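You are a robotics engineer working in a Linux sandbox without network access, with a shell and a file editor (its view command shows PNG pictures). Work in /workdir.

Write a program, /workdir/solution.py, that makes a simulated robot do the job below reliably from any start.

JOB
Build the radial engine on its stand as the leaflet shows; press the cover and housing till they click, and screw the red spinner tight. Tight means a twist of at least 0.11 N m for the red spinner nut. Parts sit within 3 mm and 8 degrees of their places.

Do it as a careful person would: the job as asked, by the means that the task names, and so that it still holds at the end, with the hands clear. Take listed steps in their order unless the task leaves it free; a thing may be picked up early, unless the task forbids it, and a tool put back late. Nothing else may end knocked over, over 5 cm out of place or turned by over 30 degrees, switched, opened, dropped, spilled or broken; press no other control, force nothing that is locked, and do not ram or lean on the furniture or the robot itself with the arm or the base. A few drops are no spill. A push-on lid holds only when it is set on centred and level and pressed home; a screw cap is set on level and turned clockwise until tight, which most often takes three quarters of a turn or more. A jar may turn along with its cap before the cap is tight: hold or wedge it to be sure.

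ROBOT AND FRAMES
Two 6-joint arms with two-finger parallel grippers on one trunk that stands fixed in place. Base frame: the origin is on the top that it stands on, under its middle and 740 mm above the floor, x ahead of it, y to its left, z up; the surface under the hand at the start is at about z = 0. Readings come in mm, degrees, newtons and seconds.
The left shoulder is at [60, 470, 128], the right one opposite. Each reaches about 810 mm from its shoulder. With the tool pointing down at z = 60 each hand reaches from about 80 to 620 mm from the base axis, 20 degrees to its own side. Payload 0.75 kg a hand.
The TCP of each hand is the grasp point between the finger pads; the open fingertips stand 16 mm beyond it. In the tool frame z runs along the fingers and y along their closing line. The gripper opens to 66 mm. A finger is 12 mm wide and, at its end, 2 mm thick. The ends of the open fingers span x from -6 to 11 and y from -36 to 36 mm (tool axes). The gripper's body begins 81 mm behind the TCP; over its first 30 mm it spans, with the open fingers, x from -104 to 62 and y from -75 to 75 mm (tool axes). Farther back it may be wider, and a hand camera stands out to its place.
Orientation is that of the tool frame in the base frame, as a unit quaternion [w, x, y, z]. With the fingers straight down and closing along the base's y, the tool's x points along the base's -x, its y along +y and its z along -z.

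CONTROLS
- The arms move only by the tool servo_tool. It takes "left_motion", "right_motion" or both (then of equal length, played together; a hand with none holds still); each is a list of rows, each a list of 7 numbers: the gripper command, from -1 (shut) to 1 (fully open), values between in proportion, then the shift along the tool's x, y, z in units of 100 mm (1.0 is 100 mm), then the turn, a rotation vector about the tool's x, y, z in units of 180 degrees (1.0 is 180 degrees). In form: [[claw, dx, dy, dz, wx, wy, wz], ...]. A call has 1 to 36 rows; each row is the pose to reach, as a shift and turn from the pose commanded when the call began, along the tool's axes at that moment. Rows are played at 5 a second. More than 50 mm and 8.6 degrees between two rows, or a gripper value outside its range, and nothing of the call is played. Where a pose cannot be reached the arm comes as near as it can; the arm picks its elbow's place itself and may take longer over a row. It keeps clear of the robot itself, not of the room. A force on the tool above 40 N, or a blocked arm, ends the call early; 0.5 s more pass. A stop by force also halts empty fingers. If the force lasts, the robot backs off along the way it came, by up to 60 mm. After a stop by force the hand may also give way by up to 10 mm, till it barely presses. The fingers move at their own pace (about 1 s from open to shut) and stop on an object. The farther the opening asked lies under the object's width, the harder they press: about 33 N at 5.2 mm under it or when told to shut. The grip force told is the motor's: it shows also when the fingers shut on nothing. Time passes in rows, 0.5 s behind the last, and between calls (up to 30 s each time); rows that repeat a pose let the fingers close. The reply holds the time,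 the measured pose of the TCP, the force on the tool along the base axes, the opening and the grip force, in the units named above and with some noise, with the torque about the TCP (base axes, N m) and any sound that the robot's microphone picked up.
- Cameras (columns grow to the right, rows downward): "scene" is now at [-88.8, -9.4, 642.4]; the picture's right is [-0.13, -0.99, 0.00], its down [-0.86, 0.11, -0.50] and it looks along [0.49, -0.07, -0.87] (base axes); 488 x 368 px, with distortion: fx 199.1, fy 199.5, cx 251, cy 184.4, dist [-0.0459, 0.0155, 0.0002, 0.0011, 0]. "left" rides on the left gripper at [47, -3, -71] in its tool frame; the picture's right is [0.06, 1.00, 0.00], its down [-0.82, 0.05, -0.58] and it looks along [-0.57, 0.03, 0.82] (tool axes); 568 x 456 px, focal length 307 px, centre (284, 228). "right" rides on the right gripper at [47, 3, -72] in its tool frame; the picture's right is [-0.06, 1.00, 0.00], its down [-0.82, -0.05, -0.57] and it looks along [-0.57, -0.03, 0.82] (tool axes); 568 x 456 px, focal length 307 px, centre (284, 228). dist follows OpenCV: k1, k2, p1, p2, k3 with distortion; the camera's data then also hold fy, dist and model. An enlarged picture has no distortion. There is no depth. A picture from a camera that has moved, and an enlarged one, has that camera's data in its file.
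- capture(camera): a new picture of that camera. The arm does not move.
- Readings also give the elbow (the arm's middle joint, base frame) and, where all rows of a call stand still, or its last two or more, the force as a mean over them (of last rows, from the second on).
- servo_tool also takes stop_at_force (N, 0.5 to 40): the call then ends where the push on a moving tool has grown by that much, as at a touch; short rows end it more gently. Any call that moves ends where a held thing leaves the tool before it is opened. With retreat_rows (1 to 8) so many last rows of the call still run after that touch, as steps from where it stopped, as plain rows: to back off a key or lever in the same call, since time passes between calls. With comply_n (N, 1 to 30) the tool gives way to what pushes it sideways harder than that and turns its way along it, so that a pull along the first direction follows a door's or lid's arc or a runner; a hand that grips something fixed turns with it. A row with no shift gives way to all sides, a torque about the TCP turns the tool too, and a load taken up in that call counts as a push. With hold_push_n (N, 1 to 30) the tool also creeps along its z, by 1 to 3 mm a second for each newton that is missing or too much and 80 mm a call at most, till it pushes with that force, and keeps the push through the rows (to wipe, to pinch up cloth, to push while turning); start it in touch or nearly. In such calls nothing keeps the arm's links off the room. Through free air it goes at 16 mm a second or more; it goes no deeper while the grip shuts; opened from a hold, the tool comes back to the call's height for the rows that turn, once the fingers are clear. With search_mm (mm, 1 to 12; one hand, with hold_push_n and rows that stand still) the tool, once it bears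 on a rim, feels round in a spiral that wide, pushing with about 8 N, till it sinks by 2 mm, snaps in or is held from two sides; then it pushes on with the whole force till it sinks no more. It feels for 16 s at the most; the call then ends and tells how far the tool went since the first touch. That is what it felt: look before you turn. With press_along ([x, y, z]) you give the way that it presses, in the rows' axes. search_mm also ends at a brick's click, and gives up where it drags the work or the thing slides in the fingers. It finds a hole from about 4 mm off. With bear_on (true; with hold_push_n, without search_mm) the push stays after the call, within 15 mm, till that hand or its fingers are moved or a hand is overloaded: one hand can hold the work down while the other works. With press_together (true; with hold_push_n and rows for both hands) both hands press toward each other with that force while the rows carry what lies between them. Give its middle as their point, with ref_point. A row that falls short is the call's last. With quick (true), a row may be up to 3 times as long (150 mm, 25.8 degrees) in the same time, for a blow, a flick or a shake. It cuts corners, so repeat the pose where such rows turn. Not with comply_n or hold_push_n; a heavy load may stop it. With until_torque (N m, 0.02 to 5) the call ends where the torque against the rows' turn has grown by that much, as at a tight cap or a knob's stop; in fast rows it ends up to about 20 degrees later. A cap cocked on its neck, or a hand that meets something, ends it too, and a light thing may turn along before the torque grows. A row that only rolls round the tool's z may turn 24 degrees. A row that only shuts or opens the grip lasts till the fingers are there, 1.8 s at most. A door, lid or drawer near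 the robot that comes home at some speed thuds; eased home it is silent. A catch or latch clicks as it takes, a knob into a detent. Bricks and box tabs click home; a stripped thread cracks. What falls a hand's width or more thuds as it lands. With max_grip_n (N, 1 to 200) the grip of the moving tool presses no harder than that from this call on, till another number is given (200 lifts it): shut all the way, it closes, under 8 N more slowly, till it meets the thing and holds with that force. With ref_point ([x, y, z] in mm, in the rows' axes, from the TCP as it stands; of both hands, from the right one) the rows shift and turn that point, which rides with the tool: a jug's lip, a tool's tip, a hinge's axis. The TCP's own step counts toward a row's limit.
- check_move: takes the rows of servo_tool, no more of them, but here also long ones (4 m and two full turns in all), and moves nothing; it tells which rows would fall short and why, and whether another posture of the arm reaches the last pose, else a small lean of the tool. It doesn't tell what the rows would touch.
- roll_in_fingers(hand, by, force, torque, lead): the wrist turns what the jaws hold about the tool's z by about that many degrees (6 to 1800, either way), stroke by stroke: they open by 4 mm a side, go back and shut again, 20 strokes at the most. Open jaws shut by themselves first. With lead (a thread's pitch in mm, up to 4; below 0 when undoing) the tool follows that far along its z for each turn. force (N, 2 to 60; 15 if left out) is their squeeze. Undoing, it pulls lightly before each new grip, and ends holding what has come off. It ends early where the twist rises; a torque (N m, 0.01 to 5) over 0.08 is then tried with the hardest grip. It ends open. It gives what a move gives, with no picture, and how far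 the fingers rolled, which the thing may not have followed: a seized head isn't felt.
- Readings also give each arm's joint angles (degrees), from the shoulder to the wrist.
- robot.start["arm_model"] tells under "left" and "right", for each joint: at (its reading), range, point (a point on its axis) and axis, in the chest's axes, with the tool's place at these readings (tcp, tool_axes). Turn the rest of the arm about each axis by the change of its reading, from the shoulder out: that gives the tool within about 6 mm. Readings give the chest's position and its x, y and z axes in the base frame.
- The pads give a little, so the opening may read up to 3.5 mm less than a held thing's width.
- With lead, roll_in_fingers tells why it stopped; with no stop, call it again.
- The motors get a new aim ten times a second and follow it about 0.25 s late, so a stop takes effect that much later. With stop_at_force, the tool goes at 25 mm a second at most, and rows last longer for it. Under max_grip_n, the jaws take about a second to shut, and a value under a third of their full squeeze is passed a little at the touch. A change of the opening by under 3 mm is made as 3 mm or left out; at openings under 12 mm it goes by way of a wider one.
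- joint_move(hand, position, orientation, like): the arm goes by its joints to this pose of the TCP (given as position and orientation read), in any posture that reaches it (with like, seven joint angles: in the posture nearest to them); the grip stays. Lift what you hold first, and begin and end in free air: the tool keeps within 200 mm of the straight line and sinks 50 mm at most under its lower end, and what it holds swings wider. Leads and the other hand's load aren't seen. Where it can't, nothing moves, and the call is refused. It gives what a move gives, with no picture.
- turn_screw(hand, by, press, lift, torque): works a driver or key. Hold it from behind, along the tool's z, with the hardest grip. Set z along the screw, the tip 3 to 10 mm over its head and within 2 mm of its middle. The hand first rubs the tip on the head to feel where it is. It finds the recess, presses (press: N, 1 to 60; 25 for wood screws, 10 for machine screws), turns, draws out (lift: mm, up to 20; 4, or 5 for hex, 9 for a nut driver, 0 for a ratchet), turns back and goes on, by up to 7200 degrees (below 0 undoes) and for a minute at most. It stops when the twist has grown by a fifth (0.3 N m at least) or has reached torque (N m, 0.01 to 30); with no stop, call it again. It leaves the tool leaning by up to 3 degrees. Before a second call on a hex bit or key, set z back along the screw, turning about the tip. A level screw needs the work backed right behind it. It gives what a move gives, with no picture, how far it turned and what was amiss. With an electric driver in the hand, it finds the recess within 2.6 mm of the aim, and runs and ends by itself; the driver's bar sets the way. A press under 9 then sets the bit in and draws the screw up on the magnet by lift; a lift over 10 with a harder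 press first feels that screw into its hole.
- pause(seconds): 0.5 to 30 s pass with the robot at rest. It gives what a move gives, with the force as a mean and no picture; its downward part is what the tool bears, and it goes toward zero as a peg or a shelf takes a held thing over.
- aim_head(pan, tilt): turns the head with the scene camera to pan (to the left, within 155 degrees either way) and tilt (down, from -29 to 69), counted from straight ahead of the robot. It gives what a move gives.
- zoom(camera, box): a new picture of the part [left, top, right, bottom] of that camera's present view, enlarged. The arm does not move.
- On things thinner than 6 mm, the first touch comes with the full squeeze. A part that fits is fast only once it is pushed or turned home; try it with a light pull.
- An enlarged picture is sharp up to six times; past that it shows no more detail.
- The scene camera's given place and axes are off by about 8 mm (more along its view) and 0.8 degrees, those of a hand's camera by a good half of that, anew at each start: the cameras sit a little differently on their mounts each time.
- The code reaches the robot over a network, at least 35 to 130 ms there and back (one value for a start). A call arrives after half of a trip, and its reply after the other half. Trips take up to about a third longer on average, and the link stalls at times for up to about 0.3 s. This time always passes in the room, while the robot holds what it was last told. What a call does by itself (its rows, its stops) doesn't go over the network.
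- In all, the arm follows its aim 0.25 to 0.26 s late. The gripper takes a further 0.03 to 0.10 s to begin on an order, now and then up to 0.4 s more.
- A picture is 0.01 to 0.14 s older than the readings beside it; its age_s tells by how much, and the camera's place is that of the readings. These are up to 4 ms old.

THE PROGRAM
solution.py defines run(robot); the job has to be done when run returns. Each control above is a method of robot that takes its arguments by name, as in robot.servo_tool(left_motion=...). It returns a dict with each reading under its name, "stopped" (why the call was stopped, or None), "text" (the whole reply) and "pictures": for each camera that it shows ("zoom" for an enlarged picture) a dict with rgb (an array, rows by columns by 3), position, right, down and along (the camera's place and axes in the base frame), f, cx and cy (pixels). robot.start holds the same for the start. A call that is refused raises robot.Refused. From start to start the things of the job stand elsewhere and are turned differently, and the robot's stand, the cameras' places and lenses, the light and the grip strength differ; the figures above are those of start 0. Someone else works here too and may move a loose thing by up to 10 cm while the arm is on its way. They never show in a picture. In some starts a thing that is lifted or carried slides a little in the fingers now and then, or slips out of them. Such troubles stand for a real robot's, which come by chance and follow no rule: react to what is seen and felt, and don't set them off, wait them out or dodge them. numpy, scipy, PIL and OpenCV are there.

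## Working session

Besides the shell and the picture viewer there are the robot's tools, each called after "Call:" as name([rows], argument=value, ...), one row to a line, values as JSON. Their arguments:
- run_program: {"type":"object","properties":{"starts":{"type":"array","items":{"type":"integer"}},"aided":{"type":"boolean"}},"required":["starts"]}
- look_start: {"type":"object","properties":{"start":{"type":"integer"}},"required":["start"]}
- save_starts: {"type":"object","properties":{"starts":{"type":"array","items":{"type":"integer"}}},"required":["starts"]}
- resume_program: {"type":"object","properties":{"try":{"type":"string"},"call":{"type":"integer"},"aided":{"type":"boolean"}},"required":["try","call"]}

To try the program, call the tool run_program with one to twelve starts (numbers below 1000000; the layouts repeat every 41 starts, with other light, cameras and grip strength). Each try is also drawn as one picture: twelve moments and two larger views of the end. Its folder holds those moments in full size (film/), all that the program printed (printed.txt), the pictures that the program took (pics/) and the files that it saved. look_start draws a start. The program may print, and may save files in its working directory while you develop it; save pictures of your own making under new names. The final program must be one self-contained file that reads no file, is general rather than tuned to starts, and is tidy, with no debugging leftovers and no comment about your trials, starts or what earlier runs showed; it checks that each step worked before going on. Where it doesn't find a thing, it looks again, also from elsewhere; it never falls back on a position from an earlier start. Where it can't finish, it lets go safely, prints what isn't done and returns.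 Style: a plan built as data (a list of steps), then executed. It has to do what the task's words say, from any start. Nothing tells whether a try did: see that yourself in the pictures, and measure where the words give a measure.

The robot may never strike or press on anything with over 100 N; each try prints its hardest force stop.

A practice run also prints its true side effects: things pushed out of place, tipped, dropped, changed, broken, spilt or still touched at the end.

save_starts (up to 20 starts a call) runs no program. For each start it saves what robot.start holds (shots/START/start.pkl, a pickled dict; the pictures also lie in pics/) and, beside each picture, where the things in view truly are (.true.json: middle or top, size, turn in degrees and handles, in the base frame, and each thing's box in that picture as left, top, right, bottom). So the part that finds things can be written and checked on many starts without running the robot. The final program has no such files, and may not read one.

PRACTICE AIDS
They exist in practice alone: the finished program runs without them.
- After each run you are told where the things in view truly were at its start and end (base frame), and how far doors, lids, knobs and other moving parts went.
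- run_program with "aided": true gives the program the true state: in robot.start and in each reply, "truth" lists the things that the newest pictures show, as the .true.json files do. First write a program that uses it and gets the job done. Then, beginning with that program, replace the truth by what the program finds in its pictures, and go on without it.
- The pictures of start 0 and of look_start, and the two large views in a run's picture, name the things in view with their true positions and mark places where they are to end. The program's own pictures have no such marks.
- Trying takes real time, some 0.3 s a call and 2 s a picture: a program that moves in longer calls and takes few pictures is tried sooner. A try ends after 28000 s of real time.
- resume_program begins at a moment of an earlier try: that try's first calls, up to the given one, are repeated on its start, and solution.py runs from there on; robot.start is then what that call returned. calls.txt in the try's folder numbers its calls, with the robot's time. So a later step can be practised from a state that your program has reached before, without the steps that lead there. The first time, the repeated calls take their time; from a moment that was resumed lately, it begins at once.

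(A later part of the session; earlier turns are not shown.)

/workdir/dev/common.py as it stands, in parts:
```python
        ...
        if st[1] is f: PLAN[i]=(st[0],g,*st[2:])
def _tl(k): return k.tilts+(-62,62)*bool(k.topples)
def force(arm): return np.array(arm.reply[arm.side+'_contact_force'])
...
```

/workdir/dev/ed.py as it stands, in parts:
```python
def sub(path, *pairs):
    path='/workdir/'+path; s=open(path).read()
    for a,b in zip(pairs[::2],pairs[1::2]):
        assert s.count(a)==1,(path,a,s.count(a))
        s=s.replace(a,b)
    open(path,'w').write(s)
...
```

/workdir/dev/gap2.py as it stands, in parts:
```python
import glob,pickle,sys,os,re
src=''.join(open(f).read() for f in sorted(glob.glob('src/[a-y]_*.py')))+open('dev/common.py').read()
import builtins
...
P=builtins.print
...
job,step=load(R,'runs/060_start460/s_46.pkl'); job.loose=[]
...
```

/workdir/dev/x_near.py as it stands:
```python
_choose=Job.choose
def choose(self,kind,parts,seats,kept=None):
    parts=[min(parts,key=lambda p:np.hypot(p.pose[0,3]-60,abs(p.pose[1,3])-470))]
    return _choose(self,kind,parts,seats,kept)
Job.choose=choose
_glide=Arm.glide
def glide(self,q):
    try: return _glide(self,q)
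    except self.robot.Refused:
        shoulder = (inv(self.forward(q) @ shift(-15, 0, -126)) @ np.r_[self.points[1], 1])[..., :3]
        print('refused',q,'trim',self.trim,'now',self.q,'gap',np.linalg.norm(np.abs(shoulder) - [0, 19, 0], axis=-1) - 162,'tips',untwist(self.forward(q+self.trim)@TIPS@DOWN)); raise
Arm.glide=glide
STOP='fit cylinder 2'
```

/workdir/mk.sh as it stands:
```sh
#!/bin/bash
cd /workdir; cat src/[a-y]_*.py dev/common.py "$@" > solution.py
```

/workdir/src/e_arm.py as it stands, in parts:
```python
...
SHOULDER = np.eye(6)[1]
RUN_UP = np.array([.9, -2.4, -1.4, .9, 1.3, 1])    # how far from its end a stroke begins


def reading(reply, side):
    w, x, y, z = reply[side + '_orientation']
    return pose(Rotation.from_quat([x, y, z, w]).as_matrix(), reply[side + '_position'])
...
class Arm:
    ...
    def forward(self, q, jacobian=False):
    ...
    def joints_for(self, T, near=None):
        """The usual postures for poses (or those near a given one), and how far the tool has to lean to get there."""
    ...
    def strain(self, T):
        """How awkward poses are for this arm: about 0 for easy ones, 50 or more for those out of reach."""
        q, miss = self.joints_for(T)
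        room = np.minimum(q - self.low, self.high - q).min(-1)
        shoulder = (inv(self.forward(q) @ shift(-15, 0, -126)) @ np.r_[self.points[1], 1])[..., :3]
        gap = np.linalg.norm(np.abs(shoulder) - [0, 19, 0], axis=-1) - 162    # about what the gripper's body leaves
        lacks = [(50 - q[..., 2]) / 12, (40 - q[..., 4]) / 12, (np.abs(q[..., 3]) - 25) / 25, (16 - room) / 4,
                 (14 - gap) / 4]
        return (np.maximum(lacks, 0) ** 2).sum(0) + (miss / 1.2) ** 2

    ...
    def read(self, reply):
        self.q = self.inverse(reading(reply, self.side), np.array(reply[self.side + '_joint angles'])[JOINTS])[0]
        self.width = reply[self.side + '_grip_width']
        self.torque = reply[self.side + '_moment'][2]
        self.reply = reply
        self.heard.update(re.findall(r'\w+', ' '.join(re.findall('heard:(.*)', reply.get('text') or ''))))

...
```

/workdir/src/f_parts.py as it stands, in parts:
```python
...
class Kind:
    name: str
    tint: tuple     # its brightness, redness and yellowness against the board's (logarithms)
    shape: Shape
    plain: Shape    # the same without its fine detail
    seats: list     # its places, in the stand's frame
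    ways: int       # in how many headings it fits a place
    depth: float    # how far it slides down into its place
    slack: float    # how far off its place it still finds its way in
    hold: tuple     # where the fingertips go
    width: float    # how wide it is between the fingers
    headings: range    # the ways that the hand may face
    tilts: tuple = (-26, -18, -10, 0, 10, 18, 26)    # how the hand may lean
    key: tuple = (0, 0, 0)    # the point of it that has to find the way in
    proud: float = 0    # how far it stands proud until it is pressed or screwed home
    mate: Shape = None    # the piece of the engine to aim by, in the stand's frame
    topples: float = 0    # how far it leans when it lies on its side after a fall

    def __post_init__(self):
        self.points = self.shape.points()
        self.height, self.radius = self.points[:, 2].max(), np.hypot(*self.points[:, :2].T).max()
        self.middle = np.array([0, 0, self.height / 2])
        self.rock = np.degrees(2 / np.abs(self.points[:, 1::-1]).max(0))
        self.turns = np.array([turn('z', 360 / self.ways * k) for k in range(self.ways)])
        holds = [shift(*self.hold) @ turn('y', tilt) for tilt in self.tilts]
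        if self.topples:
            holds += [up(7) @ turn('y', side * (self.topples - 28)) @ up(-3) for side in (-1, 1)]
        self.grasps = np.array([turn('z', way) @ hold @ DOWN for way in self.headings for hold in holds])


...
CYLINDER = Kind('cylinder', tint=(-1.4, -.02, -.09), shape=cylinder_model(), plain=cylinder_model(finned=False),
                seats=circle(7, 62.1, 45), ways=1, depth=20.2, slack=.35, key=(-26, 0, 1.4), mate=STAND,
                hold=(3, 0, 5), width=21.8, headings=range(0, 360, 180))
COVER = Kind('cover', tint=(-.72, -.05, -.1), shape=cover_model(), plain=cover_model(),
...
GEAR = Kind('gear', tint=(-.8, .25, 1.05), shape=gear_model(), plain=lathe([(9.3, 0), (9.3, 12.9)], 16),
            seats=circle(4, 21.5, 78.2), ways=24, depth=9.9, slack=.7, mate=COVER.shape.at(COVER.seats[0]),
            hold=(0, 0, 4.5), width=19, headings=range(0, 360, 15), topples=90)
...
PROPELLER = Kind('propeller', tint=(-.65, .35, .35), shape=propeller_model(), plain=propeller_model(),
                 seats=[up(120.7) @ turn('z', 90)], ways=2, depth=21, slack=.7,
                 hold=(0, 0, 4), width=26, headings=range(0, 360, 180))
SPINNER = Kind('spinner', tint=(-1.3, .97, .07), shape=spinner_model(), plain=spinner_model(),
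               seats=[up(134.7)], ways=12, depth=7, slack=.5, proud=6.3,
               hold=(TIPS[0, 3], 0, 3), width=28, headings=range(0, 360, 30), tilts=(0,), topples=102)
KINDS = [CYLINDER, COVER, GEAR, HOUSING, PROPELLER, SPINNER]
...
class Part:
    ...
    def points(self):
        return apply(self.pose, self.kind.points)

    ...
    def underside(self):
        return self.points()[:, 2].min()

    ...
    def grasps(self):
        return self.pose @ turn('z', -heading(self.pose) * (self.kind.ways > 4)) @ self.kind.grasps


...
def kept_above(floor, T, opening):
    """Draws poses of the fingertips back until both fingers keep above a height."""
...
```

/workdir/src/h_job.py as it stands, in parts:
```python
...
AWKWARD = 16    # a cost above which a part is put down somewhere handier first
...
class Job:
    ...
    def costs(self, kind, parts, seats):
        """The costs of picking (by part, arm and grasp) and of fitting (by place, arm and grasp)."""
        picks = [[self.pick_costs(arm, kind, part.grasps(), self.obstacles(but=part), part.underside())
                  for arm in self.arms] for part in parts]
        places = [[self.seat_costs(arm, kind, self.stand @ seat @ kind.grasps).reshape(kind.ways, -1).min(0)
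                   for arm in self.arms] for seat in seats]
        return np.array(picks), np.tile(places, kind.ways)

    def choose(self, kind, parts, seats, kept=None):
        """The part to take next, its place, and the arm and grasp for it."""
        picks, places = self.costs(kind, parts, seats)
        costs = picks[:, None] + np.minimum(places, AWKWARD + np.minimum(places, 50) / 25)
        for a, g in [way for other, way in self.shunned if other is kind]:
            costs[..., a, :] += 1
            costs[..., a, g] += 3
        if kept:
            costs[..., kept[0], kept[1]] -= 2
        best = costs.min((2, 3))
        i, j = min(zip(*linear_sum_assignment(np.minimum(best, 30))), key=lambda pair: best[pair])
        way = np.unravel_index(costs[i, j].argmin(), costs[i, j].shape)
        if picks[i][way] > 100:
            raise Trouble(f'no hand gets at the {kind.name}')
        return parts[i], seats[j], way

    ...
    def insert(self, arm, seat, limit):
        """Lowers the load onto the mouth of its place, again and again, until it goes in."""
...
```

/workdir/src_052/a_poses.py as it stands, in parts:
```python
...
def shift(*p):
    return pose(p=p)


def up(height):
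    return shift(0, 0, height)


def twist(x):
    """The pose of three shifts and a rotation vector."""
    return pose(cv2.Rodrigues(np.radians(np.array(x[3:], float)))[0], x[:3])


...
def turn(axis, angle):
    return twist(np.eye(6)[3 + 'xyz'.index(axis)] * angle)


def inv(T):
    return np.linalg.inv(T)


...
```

```bash
cd /workdir && cp -r src src_061 && cat > /tmp/e.py <<'EOF'
exec(open('/workdir/dev/ed.py').read())
sub('src/e_arm.py',
"""        shoulder = (inv(self.forward(q) @ shift(-15, 0, -126)) @ np.r_[self.points[1], 1])[..., :3]
        gap = np.linalg.norm(np.abs(shoulder) - [0, 19, 0], axis=-1) - 162    # about what the gripper's body leaves
""",
"""        foot = (inv(self.forward(q)) @ [*self.points[0, :2], 39, 1])[..., None, :3]
        gap = (np.linalg.norm(foot - BULK[:, :3], axis=-1) - BULK[:, 3]).min(-1)
""",
"(14 - gap) / 4]", "(16 - gap) / 2.5]",
"""# how far from its end a stroke begins
""",
"""# how far from its end a stroke begins

# Points in the tool's frame, and how far each has to keep from the middle of the arm's foot.
BULK = np.array([(-12, 12, -178, 216), (-12, -12, -178, 216), (1, 24, -33, 146), (1, -24, -33, 146)])
""")
sub('src/f_parts.py',
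"""on its side after a fall
""",
"""on its side after a fall
    spare: str = ''    # an axis about which the hand may also lean, as a last resort close to the arm's foot
""",
"""        self.grasps = np.array(""",
"""        if self.spare:
            holds += [up(11) @ turn(self.spare, side * 20) @ up(-11) @ shift(*self.hold) for side in (-1, 1)]
        self.grasps = np.array(""",
"width=21.8, headings=range(0, 360, 180))", "width=21.8, headings=range(0, 360, 180), spare='x')",
"tilts=(0,), topples=102)", "tilts=(0,), topples=102, spare='y')")
sub('src/h_job.py',
"""        for a, g in [way for other""",
"""        costs += 50 * np.abs(kind.grasps[:, 2, 1])    # against a sideways lean
        for a, g in [way for other""",
"costs[..., a, g] += 3", "costs[..., a, g] += 5")
sub('dev/common.py', "(-62,62)*bool(k.topples)", "(-62,62)*bool(k.topples)+('spare-','spare+')*bool(k.spare)")
EOF
python3 /tmp/e.py; cat > dev/gap5.py <<'EOF'
import sys; sys.path.insert(0,'dev')
from gap2 import *
from gap2 import _tl
arm=job.arms[0]; arm.bias[:]=0; arm.base[:]=0
def gap(q):
    foot = (inv(arm.forward(q)) @ [*arm.points[0, :2], 39, 1])[..., None, :3]
    return (np.linalg.norm(foot - BULK[:, :3], axis=-1) - BULK[:, 3]).min(-1)
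def best(part):
    k=part.kind; picks,places=job.costs(k,[part],k.seats[3:4] or k.seats)
    c=(picks[0]+np.minimum(places[0],AWKWARD+np.minimum(places[0],50)/25)+50*np.abs(k.grasps[:,2,1]))[0]; g=c.argmin()
    at=kept_above(part.underside(),part.grasps()[g],k.width+12)
    return f'{_tl(k)[g%len(_tl(k))]!s:>6}/{picks[0,0,g]:3.0f}/{gap(arm.joints_for(at)[0]):3.0f}'
P('1042',best(Part(CYLINDER,twist([226,455,4.9,-7.15,-6.1,-96]))))
P('35',best(Part(SPINNER,twist([227.94,445.2,2.43,-12.76,1.91,13.41]))),best(Part(SPINNER,twist([219,453,2.43,-12.76,1.91,13.41]))))
for k in (CYLINDER,SPINNER,GEAR,PROPELLER):
    for r in (135,145,155,165,175,185,200):
        P(k.name[:4],r,*[best(Part(k,shift(60,470,2)@turn('z',-10)@shift(r,0,0)@turn('z',h))) for h in (range(0,360,45) if k.ways==1 else range(0,180,30) if k.ways==2 else [0])])
EOF
OMP_NUM_THREADS=1 python3 dev/gap5.py
```

```text
1042 spare+/  1/ 16
35      0/  0/ 22      0/  1/ 14
cyli 135    -26/  4/ 12     26/108/ -8 spare-/190/-15     26/108/ -8    -26/  4/ 12     26/108/ -8 spare+/190/-15     26/108/ -8
cyli 145    -18/  1/ 16     26/ 33/  2 spare-/ 81/ -6     26/ 33/  2    -18/  1/ 16     26/ 33/  2 spare+/ 81/ -6     26/ 33/  2
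cyli 155    -10/  0/ 20    -26/  6/ 10 spare-/ 25/  4    -26/  6/ 10    -18/  1/ 26    -26/  6/ 10 spare+/ 25/  4    -26/  6/ 10
cyli 165      0/  0/ 21    -18/  1/ 15 spare-/  3/ 14     18/  1/ 16    -18/  1/ 36     18/  1/ 16 spare+/  3/ 14    -18/  1/ 15
cyli 175      0/  0/ 31    -10/  0/ 20     18/ 14/  7     10/  0/ 21    -18/  1/ 46     10/  0/ 21     18/ 14/  7    -10/  0/ 20
cyli 185      0/  0/ 40      0/  0/ 23      0/  0/ 16      0/  0/ 17    -18/  1/ 55      0/  0/ 17      0/  0/ 16      0/  0/ 23
cyli 200      0/  0/ 52      0/  0/ 38      0/  0/ 31      0/  0/ 28    -18/  1/ 70      0/  0/ 28      0/  0/ 31      0/  0/ 38
spin 135 spare-/ 39/  1
spin 145 spare-/  5/ 11
spin 155      0/ 14/  7
spin 165      0/  0/ 16
spin 175      0/  0/ 22
spin 185      0/  0/ 16
spin 200      0/  0/ 27
gear 135    -26/  2/ 13
gear 145    -18/  1/ 17
gear 155    -10/  0/ 20
gear 165    -10/  0/ 17
gear 175    -10/  0/ 20
gear 185    -10/  0/ 19
gear 200    -10/  0/ 20
prop 135    -26/  1/ 15    -26/ 35/  2    -26/213/-15    -26/549/-32    -26/214/-15    -26/ 36/  2
prop 145    -18/  1/ 19    -26/  4/ 11    -26/ 91/ -6    -26/333/-22    -26/ 91/ -6    -26/  5/ 11
prop 155    -10/  0/ 22    -18/  1/ 16    -26/ 24/  4    -26/171/-12    -26/ 24/  4    -18/  1/ 15
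prop 165    -10/  0/ 32    -10/  0/ 19    -26/  2/ 14    -26/ 64/ -3    -26/  2/ 14    -10/  0/ 19
prop 175    -10/  0/ 42    -10/  0/ 29    -10/  0/ 16    -26/ 13/  7    -10/  0/ 16    -10/  0/ 29
prop 185    -10/  0/ 52    -10/  0/ 39    -10/  0/ 26    -10/  0/ 16    -10/  0/ 26    -10/  0/ 39
prop 200    -10/  0/ 67    -10/  0/ 54    -10/  0/ 41    -10/  0/ 31    -10/  0/ 41    -10/  0/ 54
```

```bash
cd /workdir && ./mk.sh dev/x_near.py
```

```text
(no output)
```

Call:
run_program(starts=[1042,58,99,140,181,59], aided=true)

```text
start 1042: the program ran to its end; ended at 99 s after 86 calls; force stops 0; side effects: none; picture: runs/069_start1042/film.png
truly, at the start (base frame, mm): finned cylinder middle [350.0, 464.0, 16.0], turned -87.0 degrees; finned cylinder middle [533.0, 318.0, 15.0], turned 99.0 degrees; finned cylinder middle [451.0, 222.0, 18.0], turned -52.0 degrees; finned cylinder middle [461.0, 453.0, 16.0], turned 119.0 degrees; finned cylinder middle [431.0, 370.0, 18.0], turned -66.0 degrees; finned cylinder middle [362.0, 182.0, 18.0], turned 171.0 degrees; finned cylinder middle [227.0, 454.0, 16.0], turned -97.0 degrees; planet gear middle [356.0, -189.0, 12.0], turned -177.0 degrees; planet gear middle [333.0, -427.0, 7.0], turned 169.0 degrees; planet gear middle [372.0, -413.0, 12.0], turned -148.0 degrees; planet gear middle [316.0, -267.0, 12.0], turned -111.0 degrees; wooden propeller middle [220.0, -37.0, 12.0], turned -85.0 degrees; crankcase cover middle [445.0, -190.0, 18.0], turned -90.0 degrees; blue gear housing middle [425.0, -323.0, 37.0], turned 28.0 degrees; red spinner nut middle [208.0, 240.0, 21.0], turned 168.0 degrees; putty pack middle [309.0, -655.0, 14.0], turned -90.0 degrees
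truly, at the end (base frame, mm): finned cylinder middle [350.0, 464.0, 16.0], turned -87.0 degrees; finned cylinder middle [533.0, 318.0, 15.0], turned 99.0 degrees; finned cylinder middle [451.0, 222.0, 18.0], turned -52.0 degrees; finned cylinder middle [461.0, 453.0, 16.0], turned 119.0 degrees; finned cylinder middle [431.0, 370.0, 18.0], turned -66.0 degrees; finned cylinder middle [362.0, 182.0, 18.0], turned 171.0 degrees; finned cylinder middle [432.0, 15.0, 58.0], turned 0.0 degrees; planet gear middle [356.0, -189.0, 12.0], turned -177.0 degrees; planet gear middle [333.0, -427.0, 7.0], turned 169.0 degrees; planet gear middle [372.0, -413.0, 12.0], turned -148.0 degrees; planet gear middle [316.0, -267.0, 12.0], turned -111.0 degrees; wooden propeller middle [220.0, -37.0, 12.0], turned -85.0 degrees; crankcase cover middle [445.0, -190.0, 18.0], turned -90.0 degrees; blue gear housing middle [425.0, -323.0, 37.0], turned 28.0 degrees; red spinner nut middle [208.0, 240.0, 21.0], turned 168.0 degrees; engine stand middle [372.0, 15.0, 40.0], turned -90.0 degrees
[86] end t 98.3 real 109

start 58: the program ran to its end; ended at 98 s after 86 calls; force stops 0; side effects: none; picture: runs/069_start58/film.png
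truly, at the start (base frame, mm): finned cylinder middle [350.0, 464.0, 16.0], turned -87.0 degrees; finned cylinder middle [533.0, 318.0, 15.0], turned 99.0 degrees; finned cylinder middle [451.0, 222.0, 18.0], turned -52.0 degrees; finned cylinder middle [461.0, 453.0, 16.0], turned 119.0 degrees; finned cylinder middle [431.0, 370.0, 18.0], turned -66.0 degrees; finned cylinder middle [362.0, 182.0, 18.0], turned 171.0 degrees; finned cylinder middle [227.0, 454.0, 16.0], turned -97.0 degrees; planet gear middle [356.0, -189.0, 12.0], turned -177.0 degrees; planet gear middle [333.0, -427.0, 7.0], turned 169.0 degrees; planet gear middle [372.0, -413.0, 12.0], turned -148.0 degrees; planet gear middle [316.0, -267.0, 12.0], turned -111.0 degrees; wooden propeller middle [220.0, -37.0, 12.0], turned -85.0 degrees; crankcase cover middle [445.0, -190.0, 18.0], turned -90.0 degrees; blue gear housing middle [425.0, -323.0, 37.0], turned 28.0 degrees; red spinner nut middle [208.0, 240.0, 21.0], turned 168.0 degrees; putty pack middle [309.0, -655.0, 14.0], turned -90.0 degrees
truly, at the end (base frame, mm): finned cylinder middle [350.0, 464.0, 16.0], turned -87.0 degrees; finned cylinder middle [533.0, 318.0, 15.0], turned 99.0 degrees; finned cylinder middle [451.0, 222.0, 18.0], turned -52.0 degrees; finned cylinder middle [461.0, 453.0, 16.0], turned 119.0 degrees; finned cylinder middle [431.0, 370.0, 18.0], turned -66.0 degrees; finned cylinder middle [362.0, 182.0, 18.0], turned 171.0 degrees; finned cylinder middle [432.0, 15.0, 58.0], turned 0.0 degrees; planet gear middle [356.0, -189.0, 12.0], turned -177.0 degrees; planet gear middle [333.0, -427.0, 7.0], turned 169.0 degrees; planet gear middle [372.0, -413.0, 12.0], turned -148.0 degrees; planet gear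 middle [316.0, -267.0, 12.0], turned -111.0 degrees; wooden propeller middle [220.0, -37.0, 12.0], turned -85.0 degrees; crankcase cover middle [445.0, -190.0, 18.0], turned -90.0 degrees; blue gear housing middle [425.0, -323.0, 37.0], turned 28.0 degrees; red spinner nut middle [208.0, 240.0, 21.0], turned 168.0 degrees; engine stand middle [372.0, 15.0, 40.0], turned -90.0 degrees
[86] end t 97.7 real 110

start 99: the program ran to its end; ended at 96 s after 82 calls; force stops 0; side effects: none; picture: runs/069_start99/film.png
truly, at the start (base frame, mm): finned cylinder middle [350.0, 464.0, 16.0], turned -87.0 degrees; finned cylinder middle [533.0, 318.0, 15.0], turned 99.0 degrees; finned cylinder middle [451.0, 222.0, 18.0], turned -52.0 degrees; finned cylinder middle [462.0, 453.0, 16.0], turned 119.0 degrees; finned cylinder middle [431.0, 370.0, 18.0], turned -66.0 degrees; finned cylinder middle [362.0, 182.0, 18.0], turned 171.0 degrees; finned cylinder middle [227.0, 454.0, 16.0], turned -97.0 degrees; planet gear middle [356.0, -189.0, 12.0], turned -177.0 degrees; planet gear middle [333.0, -427.0, 7.0], turned 169.0 degrees; planet gear middle [372.0, -413.0, 12.0], turned -148.0 degrees; planet gear middle [316.0, -267.0, 12.0], turned -111.0 degrees; wooden propeller middle [220.0, -37.0, 12.0], turned -85.0 degrees; crankcase cover middle [445.0, -190.0, 18.0], turned -90.0 degrees; blue gear housing middle [425.0, -323.0, 37.0], turned 28.0 degrees; red spinner nut middle [208.0, 240.0, 21.0], turned 168.0 degrees; engine stand middle [372.0, 15.0, 40.0], turned -90.0 degrees
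truly, at the end (base frame, mm): finned cylinder middle [350.0, 464.0, 16.0], turned -87.0 degrees; finned cylinder middle [533.0, 318.0, 15.0], turned 99.0 degrees; finned cylinder middle [451.0, 222.0, 18.0], turned -52.0 degrees; finned cylinder middle [462.0, 453.0, 16.0], turned 119.0 degrees; finned cylinder middle [431.0, 370.0, 18.0], turned -66.0 degrees; finned cylinder middle [362.0, 182.0, 18.0], turned 171.0 degrees; finned cylinder middle [432.0, 15.0, 58.0], turned 0.0 degrees; planet gear middle [356.0, -189.0, 12.0], turned -177.0 degrees; planet gear middle [333.0, -427.0, 7.0], turned 169.0 degrees; planet gear middle [372.0, -413.0, 12.0], turned -148.0 degrees; planet gear middle [316.0, -267.0, 12.0], turned -111.0 degrees; wooden propeller middle [220.0, -37.0, 12.0], turned -85.0 degrees; crankcase cover middle [445.0, -190.0, 18.0], turned -90.0 degrees; blue gear housing middle [425.0, -323.0, 37.0], turned 28.0 degrees; red spinner nut middle [208.0, 240.0, 21.0], turned 168.0 degrees; engine stand middle [372.0, 15.0, 40.0], turned -90.0 degrees
[82] end t 95.4 real 104

start 140: the program ran to its end; ended at 99 s after 88 calls; force stops 0; side effects: none; picture: runs/069_start140/film.png
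truly, at the start (base frame, mm): finned cylinder middle [350.0, 464.0, 16.0], turned -87.0 degrees; finned cylinder middle [533.0, 318.0, 15.0], turned 99.0 degrees; finned cylinder middle [451.0, 222.0, 18.0], turned -52.0 degrees; finned cylinder middle [462.0, 453.0, 16.0], turned 119.0 degrees; finned cylinder middle [431.0, 370.0, 18.0], turned -66.0 degrees; finned cylinder middle [362.0, 182.0, 18.0], turned 171.0 degrees; finned cylinder middle [227.0, 454.0, 16.0], turned -97.0 degrees; planet gear middle [356.0, -189.0, 12.0], turned -177.0 degrees; planet gear middle [333.0, -427.0, 7.0], turned 169.0 degrees; planet gear middle [372.0, -413.0, 12.0], turned -148.0 degrees; planet gear middle [316.0, -267.0, 12.0], turned -111.0 degrees; wooden propeller middle [220.0, -37.0, 12.0], turned -85.0 degrees; crankcase cover middle [445.0, -190.0, 18.0], turned -90.0 degrees; blue gear housing middle [425.0, -323.0, 37.0], turned 28.0 degrees; red spinner nut middle [208.0, 240.0, 21.0], turned 168.0 degrees; engine stand middle [372.0, 15.0, 40.0], turned -90.0 degrees
truly, at the end (base frame, mm): finned cylinder middle [350.0, 464.0, 16.0], turned -87.0 degrees; finned cylinder middle [533.0, 318.0, 15.0], turned 99.0 degrees; finned cylinder middle [451.0, 222.0, 18.0], turned -52.0 degrees; finned cylinder middle [462.0, 453.0, 16.0], turned 119.0 degrees; finned cylinder middle [431.0, 370.0, 18.0], turned -66.0 degrees; finned cylinder middle [362.0, 182.0, 18.0], turned 171.0 degrees; finned cylinder middle [432.0, 15.0, 58.0], turned 0.0 degrees; planet gear middle [356.0, -189.0, 12.0], turned -177.0 degrees; planet gear middle [333.0, -427.0, 7.0], turned 169.0 degrees; planet gear middle [372.0, -413.0, 12.0], turned -148.0 degrees; planet gear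 middle [316.0, -267.0, 12.0], turned -111.0 degrees; wooden propeller middle [220.0, -37.0, 12.0], turned -85.0 degrees; crankcase cover middle [445.0, -190.0, 18.0], turned -90.0 degrees; blue gear housing middle [425.0, -323.0, 37.0], turned 28.0 degrees; red spinner nut middle [208.0, 240.0, 21.0], turned 168.0 degrees; engine stand middle [372.0, 15.0, 40.0], turned -90.0 degrees
[88] end t 98.9 real 111

start 181: the program ran to its end; ended at 92 s after 83 calls; force stops 0; side effects: none; picture: runs/069_start181/film.png
truly, at the start (base frame, mm): finned cylinder middle [350.0, 464.0, 16.0], turned -87.0 degrees; finned cylinder middle [533.0, 318.0, 15.0], turned 99.0 degrees; finned cylinder middle [451.0, 222.0, 18.0], turned -52.0 degrees; finned cylinder middle [462.0, 453.0, 16.0], turned 119.0 degrees; finned cylinder middle [431.0, 370.0, 18.0], turned -66.0 degrees; finned cylinder middle [362.0, 182.0, 18.0], turned 171.0 degrees; finned cylinder middle [227.0, 454.0, 16.0], turned -97.0 degrees; planet gear middle [356.0, -189.0, 12.0], turned -177.0 degrees; planet gear middle [333.0, -427.0, 7.0], turned 169.0 degrees; planet gear middle [372.0, -413.0, 12.0], turned -148.0 degrees; planet gear middle [316.0, -267.0, 12.0], turned -111.0 degrees; wooden propeller middle [220.0, -37.0, 12.0], turned -85.0 degrees; crankcase cover middle [445.0, -190.0, 18.0], turned -90.0 degrees; blue gear housing middle [425.0, -323.0, 37.0], turned 28.0 degrees; red spinner nut middle [208.0, 240.0, 21.0], turned 168.0 degrees; engine stand middle [372.0, 15.0, 40.0], turned -90.0 degrees
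truly, at the end (base frame, mm): finned cylinder middle [451.0, 222.0, 18.0], turned -52.0 degrees; finned cylinder middle [362.0, 182.0, 18.0], turned 171.0 degrees; finned cylinder middle [314.0, 42.0, 58.0], turned 154.0 degrees; planet gear middle [356.0, -189.0, 12.0], turned -177.0 degrees; planet gear middle [333.0, -427.0, 7.0], turned 169.0 degrees; planet gear middle [372.0, -413.0, 12.0], turned -148.0 degrees; planet gear middle [316.0, -267.0, 12.0], turned -111.0 degrees; wooden propeller middle [220.0, -37.0, 12.0], turned -85.0 degrees; crankcase cover middle [445.0, -190.0, 18.0], turned -90.0 degrees; blue gear housing middle [425.0, -323.0, 37.0], turned 28.0 degrees; red spinner nut middle [208.0, 240.0, 21.0], turned 168.0 degrees; engine stand middle [372.0, 15.0, 40.0], turned -90.0 degrees; cream work board middle [355.0, 15.0, 3.0], turned -90.0 degrees; grass pack middle [241.0, -655.0, 12.0], turned -91.0 degrees; putty pack middle [309.0, -655.0, 14.0], turned -90.0 degrees; pigment set middle [171.0, -668.0, 17.0], turned -92.0 degrees
[83] end t 92.4 real 102

start 59: the program ran to its end; ended at 96 s after 84 calls; force stops 0; side effects: none; picture: runs/069_start59/film.png
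truly, at the start (base frame, mm): finned cylinder middle [520.0, 266.0, 17.0], turned -47.0 degrees; finned cylinder middle [512.0, 425.0, 18.0], turned 87.0 degrees; finned cylinder middle [487.0, -11.0, 18.0], turned -79.0 degrees; finned cylinder middle [398.0, 275.0, 18.0], turned -29.0 degrees; finned cylinder middle [443.0, 354.0, 18.0], turned 43.0 degrees; finned cylinder middle [417.0, 209.0, 18.0], turned -14.0 degrees; finned cylinder middle [218.0, 399.0, 18.0], turned 129.0 degrees; planet gear middle [363.0, -98.0, 12.0], turned 86.0 degrees; planet gear middle [527.0, -275.0, 9.0], turned -155.0 degrees; planet gear middle [371.0, -392.0, 12.0], turned -100.0 degrees; wooden propeller middle [247.0, -334.0, 12.0], turned 71.0 degrees; crankcase cover middle [440.0, -204.0, 18.0], turned 13.0 degrees; blue gear housing middle [445.0, -320.0, 37.0], turned -90.0 degrees; red spinner nut middle [253.0, 14.0, 21.0], turned 19.0 degrees; engine stand middle [372.0, 15.0, 40.0], turned -90.0 degrees; cream work board middle [355.0, 15.0, 3.0], turned -90.0 degrees
truly, at the end (base frame, mm): finned cylinder middle [520.0, 266.0, 17.0], turned -47.0 degrees; finned cylinder middle [512.0, 425.0, 18.0], turned 87.0 degrees; finned cylinder middle [487.0, -11.0, 18.0], turned -79.0 degrees; finned cylinder middle [398.0, 275.0, 18.0], turned -29.0 degrees; finned cylinder middle [443.0, 354.0, 18.0], turned 43.0 degrees; finned cylinder middle [417.0, 209.0, 18.0], turned -14.0 degrees; finned cylinder middle [409.0, 63.0, 58.0], turned 51.0 degrees; planet gear middle [363.0, -98.0, 12.0], turned 86.0 degrees; planet gear middle [371.0, -392.0, 12.0], turned -100.0 degrees; planet gear middle [526.0, -376.0, 10.0], turned 24.0 degrees; wooden propeller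 middle [247.0, -334.0, 12.0], turned 71.0 degrees; crankcase cover middle [440.0, -204.0, 18.0], turned 13.0 degrees; blue gear housing middle [445.0, -320.0, 37.0], turned -90.0 degrees; red spinner nut middle [253.0, 14.0, 21.0], turned 19.0 degrees; engine stand middle [372.0, 15.0, 40.0], turned -90.0 degrees; cream work board middle [355.0, 15.0, 3.0], turned -90.0 degrees
[84] end t 95.5 real 103
```

```bash
cd /workdir && cp final_061.py solution.py; n=$(ls runs | tail -1 | cut -c1-3); for d in runs/${n}_*; do echo $d; grep "CHOOSE\|held\|  seat\|  grip (0" $d/log.txt | head -16 | cut -c1-130; done
```

```text
runs/069_start1042
[46]   CHOOSE cylinder [214.27 438.2    5.     0.     0.   -89.93] seat 0 left grasp 180 spare+
[49]   CHOOSE cylinder [216.63 436.     4.57  -7.22  -5.68 -96.1 ] seat 0 left grasp 180 spare+
[55]    grip (0,) 20.0
[59]    held [ -3.96  -1.42   7.25  -0.53  31.87 176.98] 20.0
[68]    held [ -3.88  -1.23   7.22  -0.77  27.12 177.8 ] 20.0
[77]    held [ -3.93  -1.15   7.21  -0.62  26.67 177.91] 20.0
[80]    held [ -4.02  -1.18   7.28  -0.05  26.92 177.75] 20.0
[86]    seat [ 0.3  -0.29  0.02  0.07 -0.19 -0.23]
runs/069_start140
[46]   CHOOSE cylinder [219.13 459.68   5.     0.     0.   -89.98] seat 0 left grasp 180 spare+
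[49]   CHOOSE cylinder [222.74 458.5    4.17  -7.3   -5.49 -96.38] seat 0 left grasp 180 spare+
[55]    grip (0,) 20.2
[59]    held [ -4.26  -1.64   7.    -0.53  33.09 176.55] 20.2
[68]    held [ -4.19  -1.66   6.97  -0.65  32.99 176.6 ] 20.2
[79]    held [ -4.23  -1.61   7.    -0.58  32.77 176.68] 20.2
[82]    held [ -4.28  -1.62   7.01  -0.28  32.75 176.66] 19.8
[88]    seat [ 0.28 -0.25  0.12  0.01 -0.21 -0.14]
runs/069_start181
[46]   CHOOSE cylinder [229.31 451.85   5.     0.     0.   -89.91] seat 154 left grasp 180 spare+
[49]   CHOOSE cylinder [229.79 448.43   4.63  -6.85  -5.92 -96.72] seat 154 left grasp 180 spare+
[52]   CHOOSE cylinder [229.59 448.36   4.72  -6.85  -5.84 -96.83] seat 154 left grasp 180 spare+
[58]    grip (0,) 19.9
[62]    held [ -4.52  -1.44   7.13  -0.4   30.23 177.04] 19.9
[69]    held [ -4.49  -1.28   7.36  -0.51  27.68 177.66] 19.9
[74]    held [ -4.55  -1.25   7.39  -0.34  27.5  177.71] 19.9
[77]    held [ -4.76  -1.16   7.63  -0.55  27.55 177.78] 19.9
[83]    seat [ 0.19 -0.75 -0.7  -0.2  -0.28 -0.78]
runs/069_start58
[46]   CHOOSE cylinder [218.   451.19   5.    -0.    -0.   -90.02] seat 0 left grasp 180 spare+
[49]   CHOOSE cylinder [218.49 449.1    4.84  -6.79  -6.09 -95.61] seat 0 left grasp 180 spare+
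[55]    grip (0,) 20.0
[59]    held [ -4.12  -1.45   7.17   0.47  31.05 176.98] 20.0
[68]    held [ -4.03  -1.48   7.12   0.29  30.96 177.03] 20.0
[77]    held [ -4.07  -1.43   7.18   0.33  30.61 177.06] 20.0
[80]    held [ -4.1   -1.4    7.12   0.74  30.09 177.25] 20.0
[86]    seat [ 0.26  0.09  0.11 -0.1  -0.13 -0.18]
runs/069_start59
[46]   CHOOSE cylinder [212.27 399.34   5.     0.     0.   130.15] seat 51 left grasp 180 0
[49]   CHOOSE cylinder [214.45 400.69   6.84  -0.38  -0.08 128.58] seat 51 left grasp 180 0
[55]    grip (0,) 20.2
[59]    held [  -2.56   -0.08    5.43    0.12   -0.48 -179.89] 20.2
[66]    held [  -2.49   -0.08    5.4     0.3    -0.59 -179.88] 20.2
[75]    held [  -2.5    -0.07    5.39    0.3    -0.58 -179.88] 20.2
[78]    held [  -2.35   -0.08    5.28    0.97   -0.47 -179.91] 20.2
[84]    seat [ 0.14 -0.46  0.24 -0.1  -0.07 -0.47]
runs/069_start99
[46]   CHOOSE cylinder [226.24 455.37   5.     0.     0.   -89.95] seat 0 left grasp 180 spare+
[49]   CHOOSE cylinder [229.   453.28   5.13  -7.08  -5.63 -96.25] seat 0 left grasp 180 spare+
[55]    grip (0,) 20.2
[59]    held [ -4.15  -1.23   7.96  -0.75  33.25 176.66] 20.1
[68]    held [ -4.11  -1.24   7.95  -0.78  33.14 176.69] 20.1
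[73]    held [ -4.1   -1.21   7.93  -1.02  32.85 176.82] 20.1
[76]    held [ -4.    -1.23   7.83  -1.31  32.48 177.  ] 20.1
[82]    seat [ 0.18  0.24  0.26 -0.24 -0.07 -0.09]
```

```bash
cd /workdir && cat src/[a-y]_*.py > solution.py; python3 dev/unused.py solution.py; awk 'length>120 {print FILENAME": "FNR": "length}' solution.py; python3 -c "import solution"; cp solution.py final_070.py; diff final_061.py solution.py
```

```text
unused: ['run']
attrs never read: set()
483a484,486
> # Points in the tool's frame, and how far each has to keep from the middle of the arm's foot.
> BULK = np.array([(-12, 12, -178, 216), (-12, -12, -178, 216), (1, 24, -33, 146), (1, -24, -33, 146)])
> 
575,576c578,579
<         shoulder = (inv(self.forward(q) @ shift(-15, 0, -126)) @ np.r_[self.points[1], 1])[..., :3]
<         gap = np.linalg.norm(np.abs(shoulder) - [0, 19, 0], axis=-1) - 162    # about what the gripper's body leaves
---
>         foot = (inv(self.forward(q)) @ [*self.points[0, :2], 39, 1])[..., None, :3]
>         gap = (np.linalg.norm(foot - BULK[:, :3], axis=-1) - BULK[:, 3]).min(-1)
578c581
<                  (14 - gap) / 4]
---
>                  (16 - gap) / 2.5]
735a739
>     spare: str = ''    # an axis about which the hand may also lean, as a last resort close to the arm's foot
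745a750,751
>         if self.spare:
>             holds += [up(11) @ turn(self.spare, side * 20) @ up(-11) @ shift(*self.hold) for side in (-1, 1)]
755c761
<                 hold=(3, 0, 5), width=21.8, headings=range(0, 360, 180))
---
>                 hold=(3, 0, 5), width=21.8, headings=range(0, 360, 180), spare='x')
770c776
<                hold=(TIPS[0, 3], 0, 3), width=28, headings=range(0, 360, 30), tilts=(0,), topples=102)
---
>                hold=(TIPS[0, 3], 0, 3), width=28, headings=range(0, 360, 30), tilts=(0,), topples=102, spare='y')
1195a1202
>         costs += 50 * np.abs(kind.grasps[:, 2, 1])    # against a sideways lean
1198c1205
<             costs[..., a, g] += 3
---
>             costs[..., a, g] += 5
```

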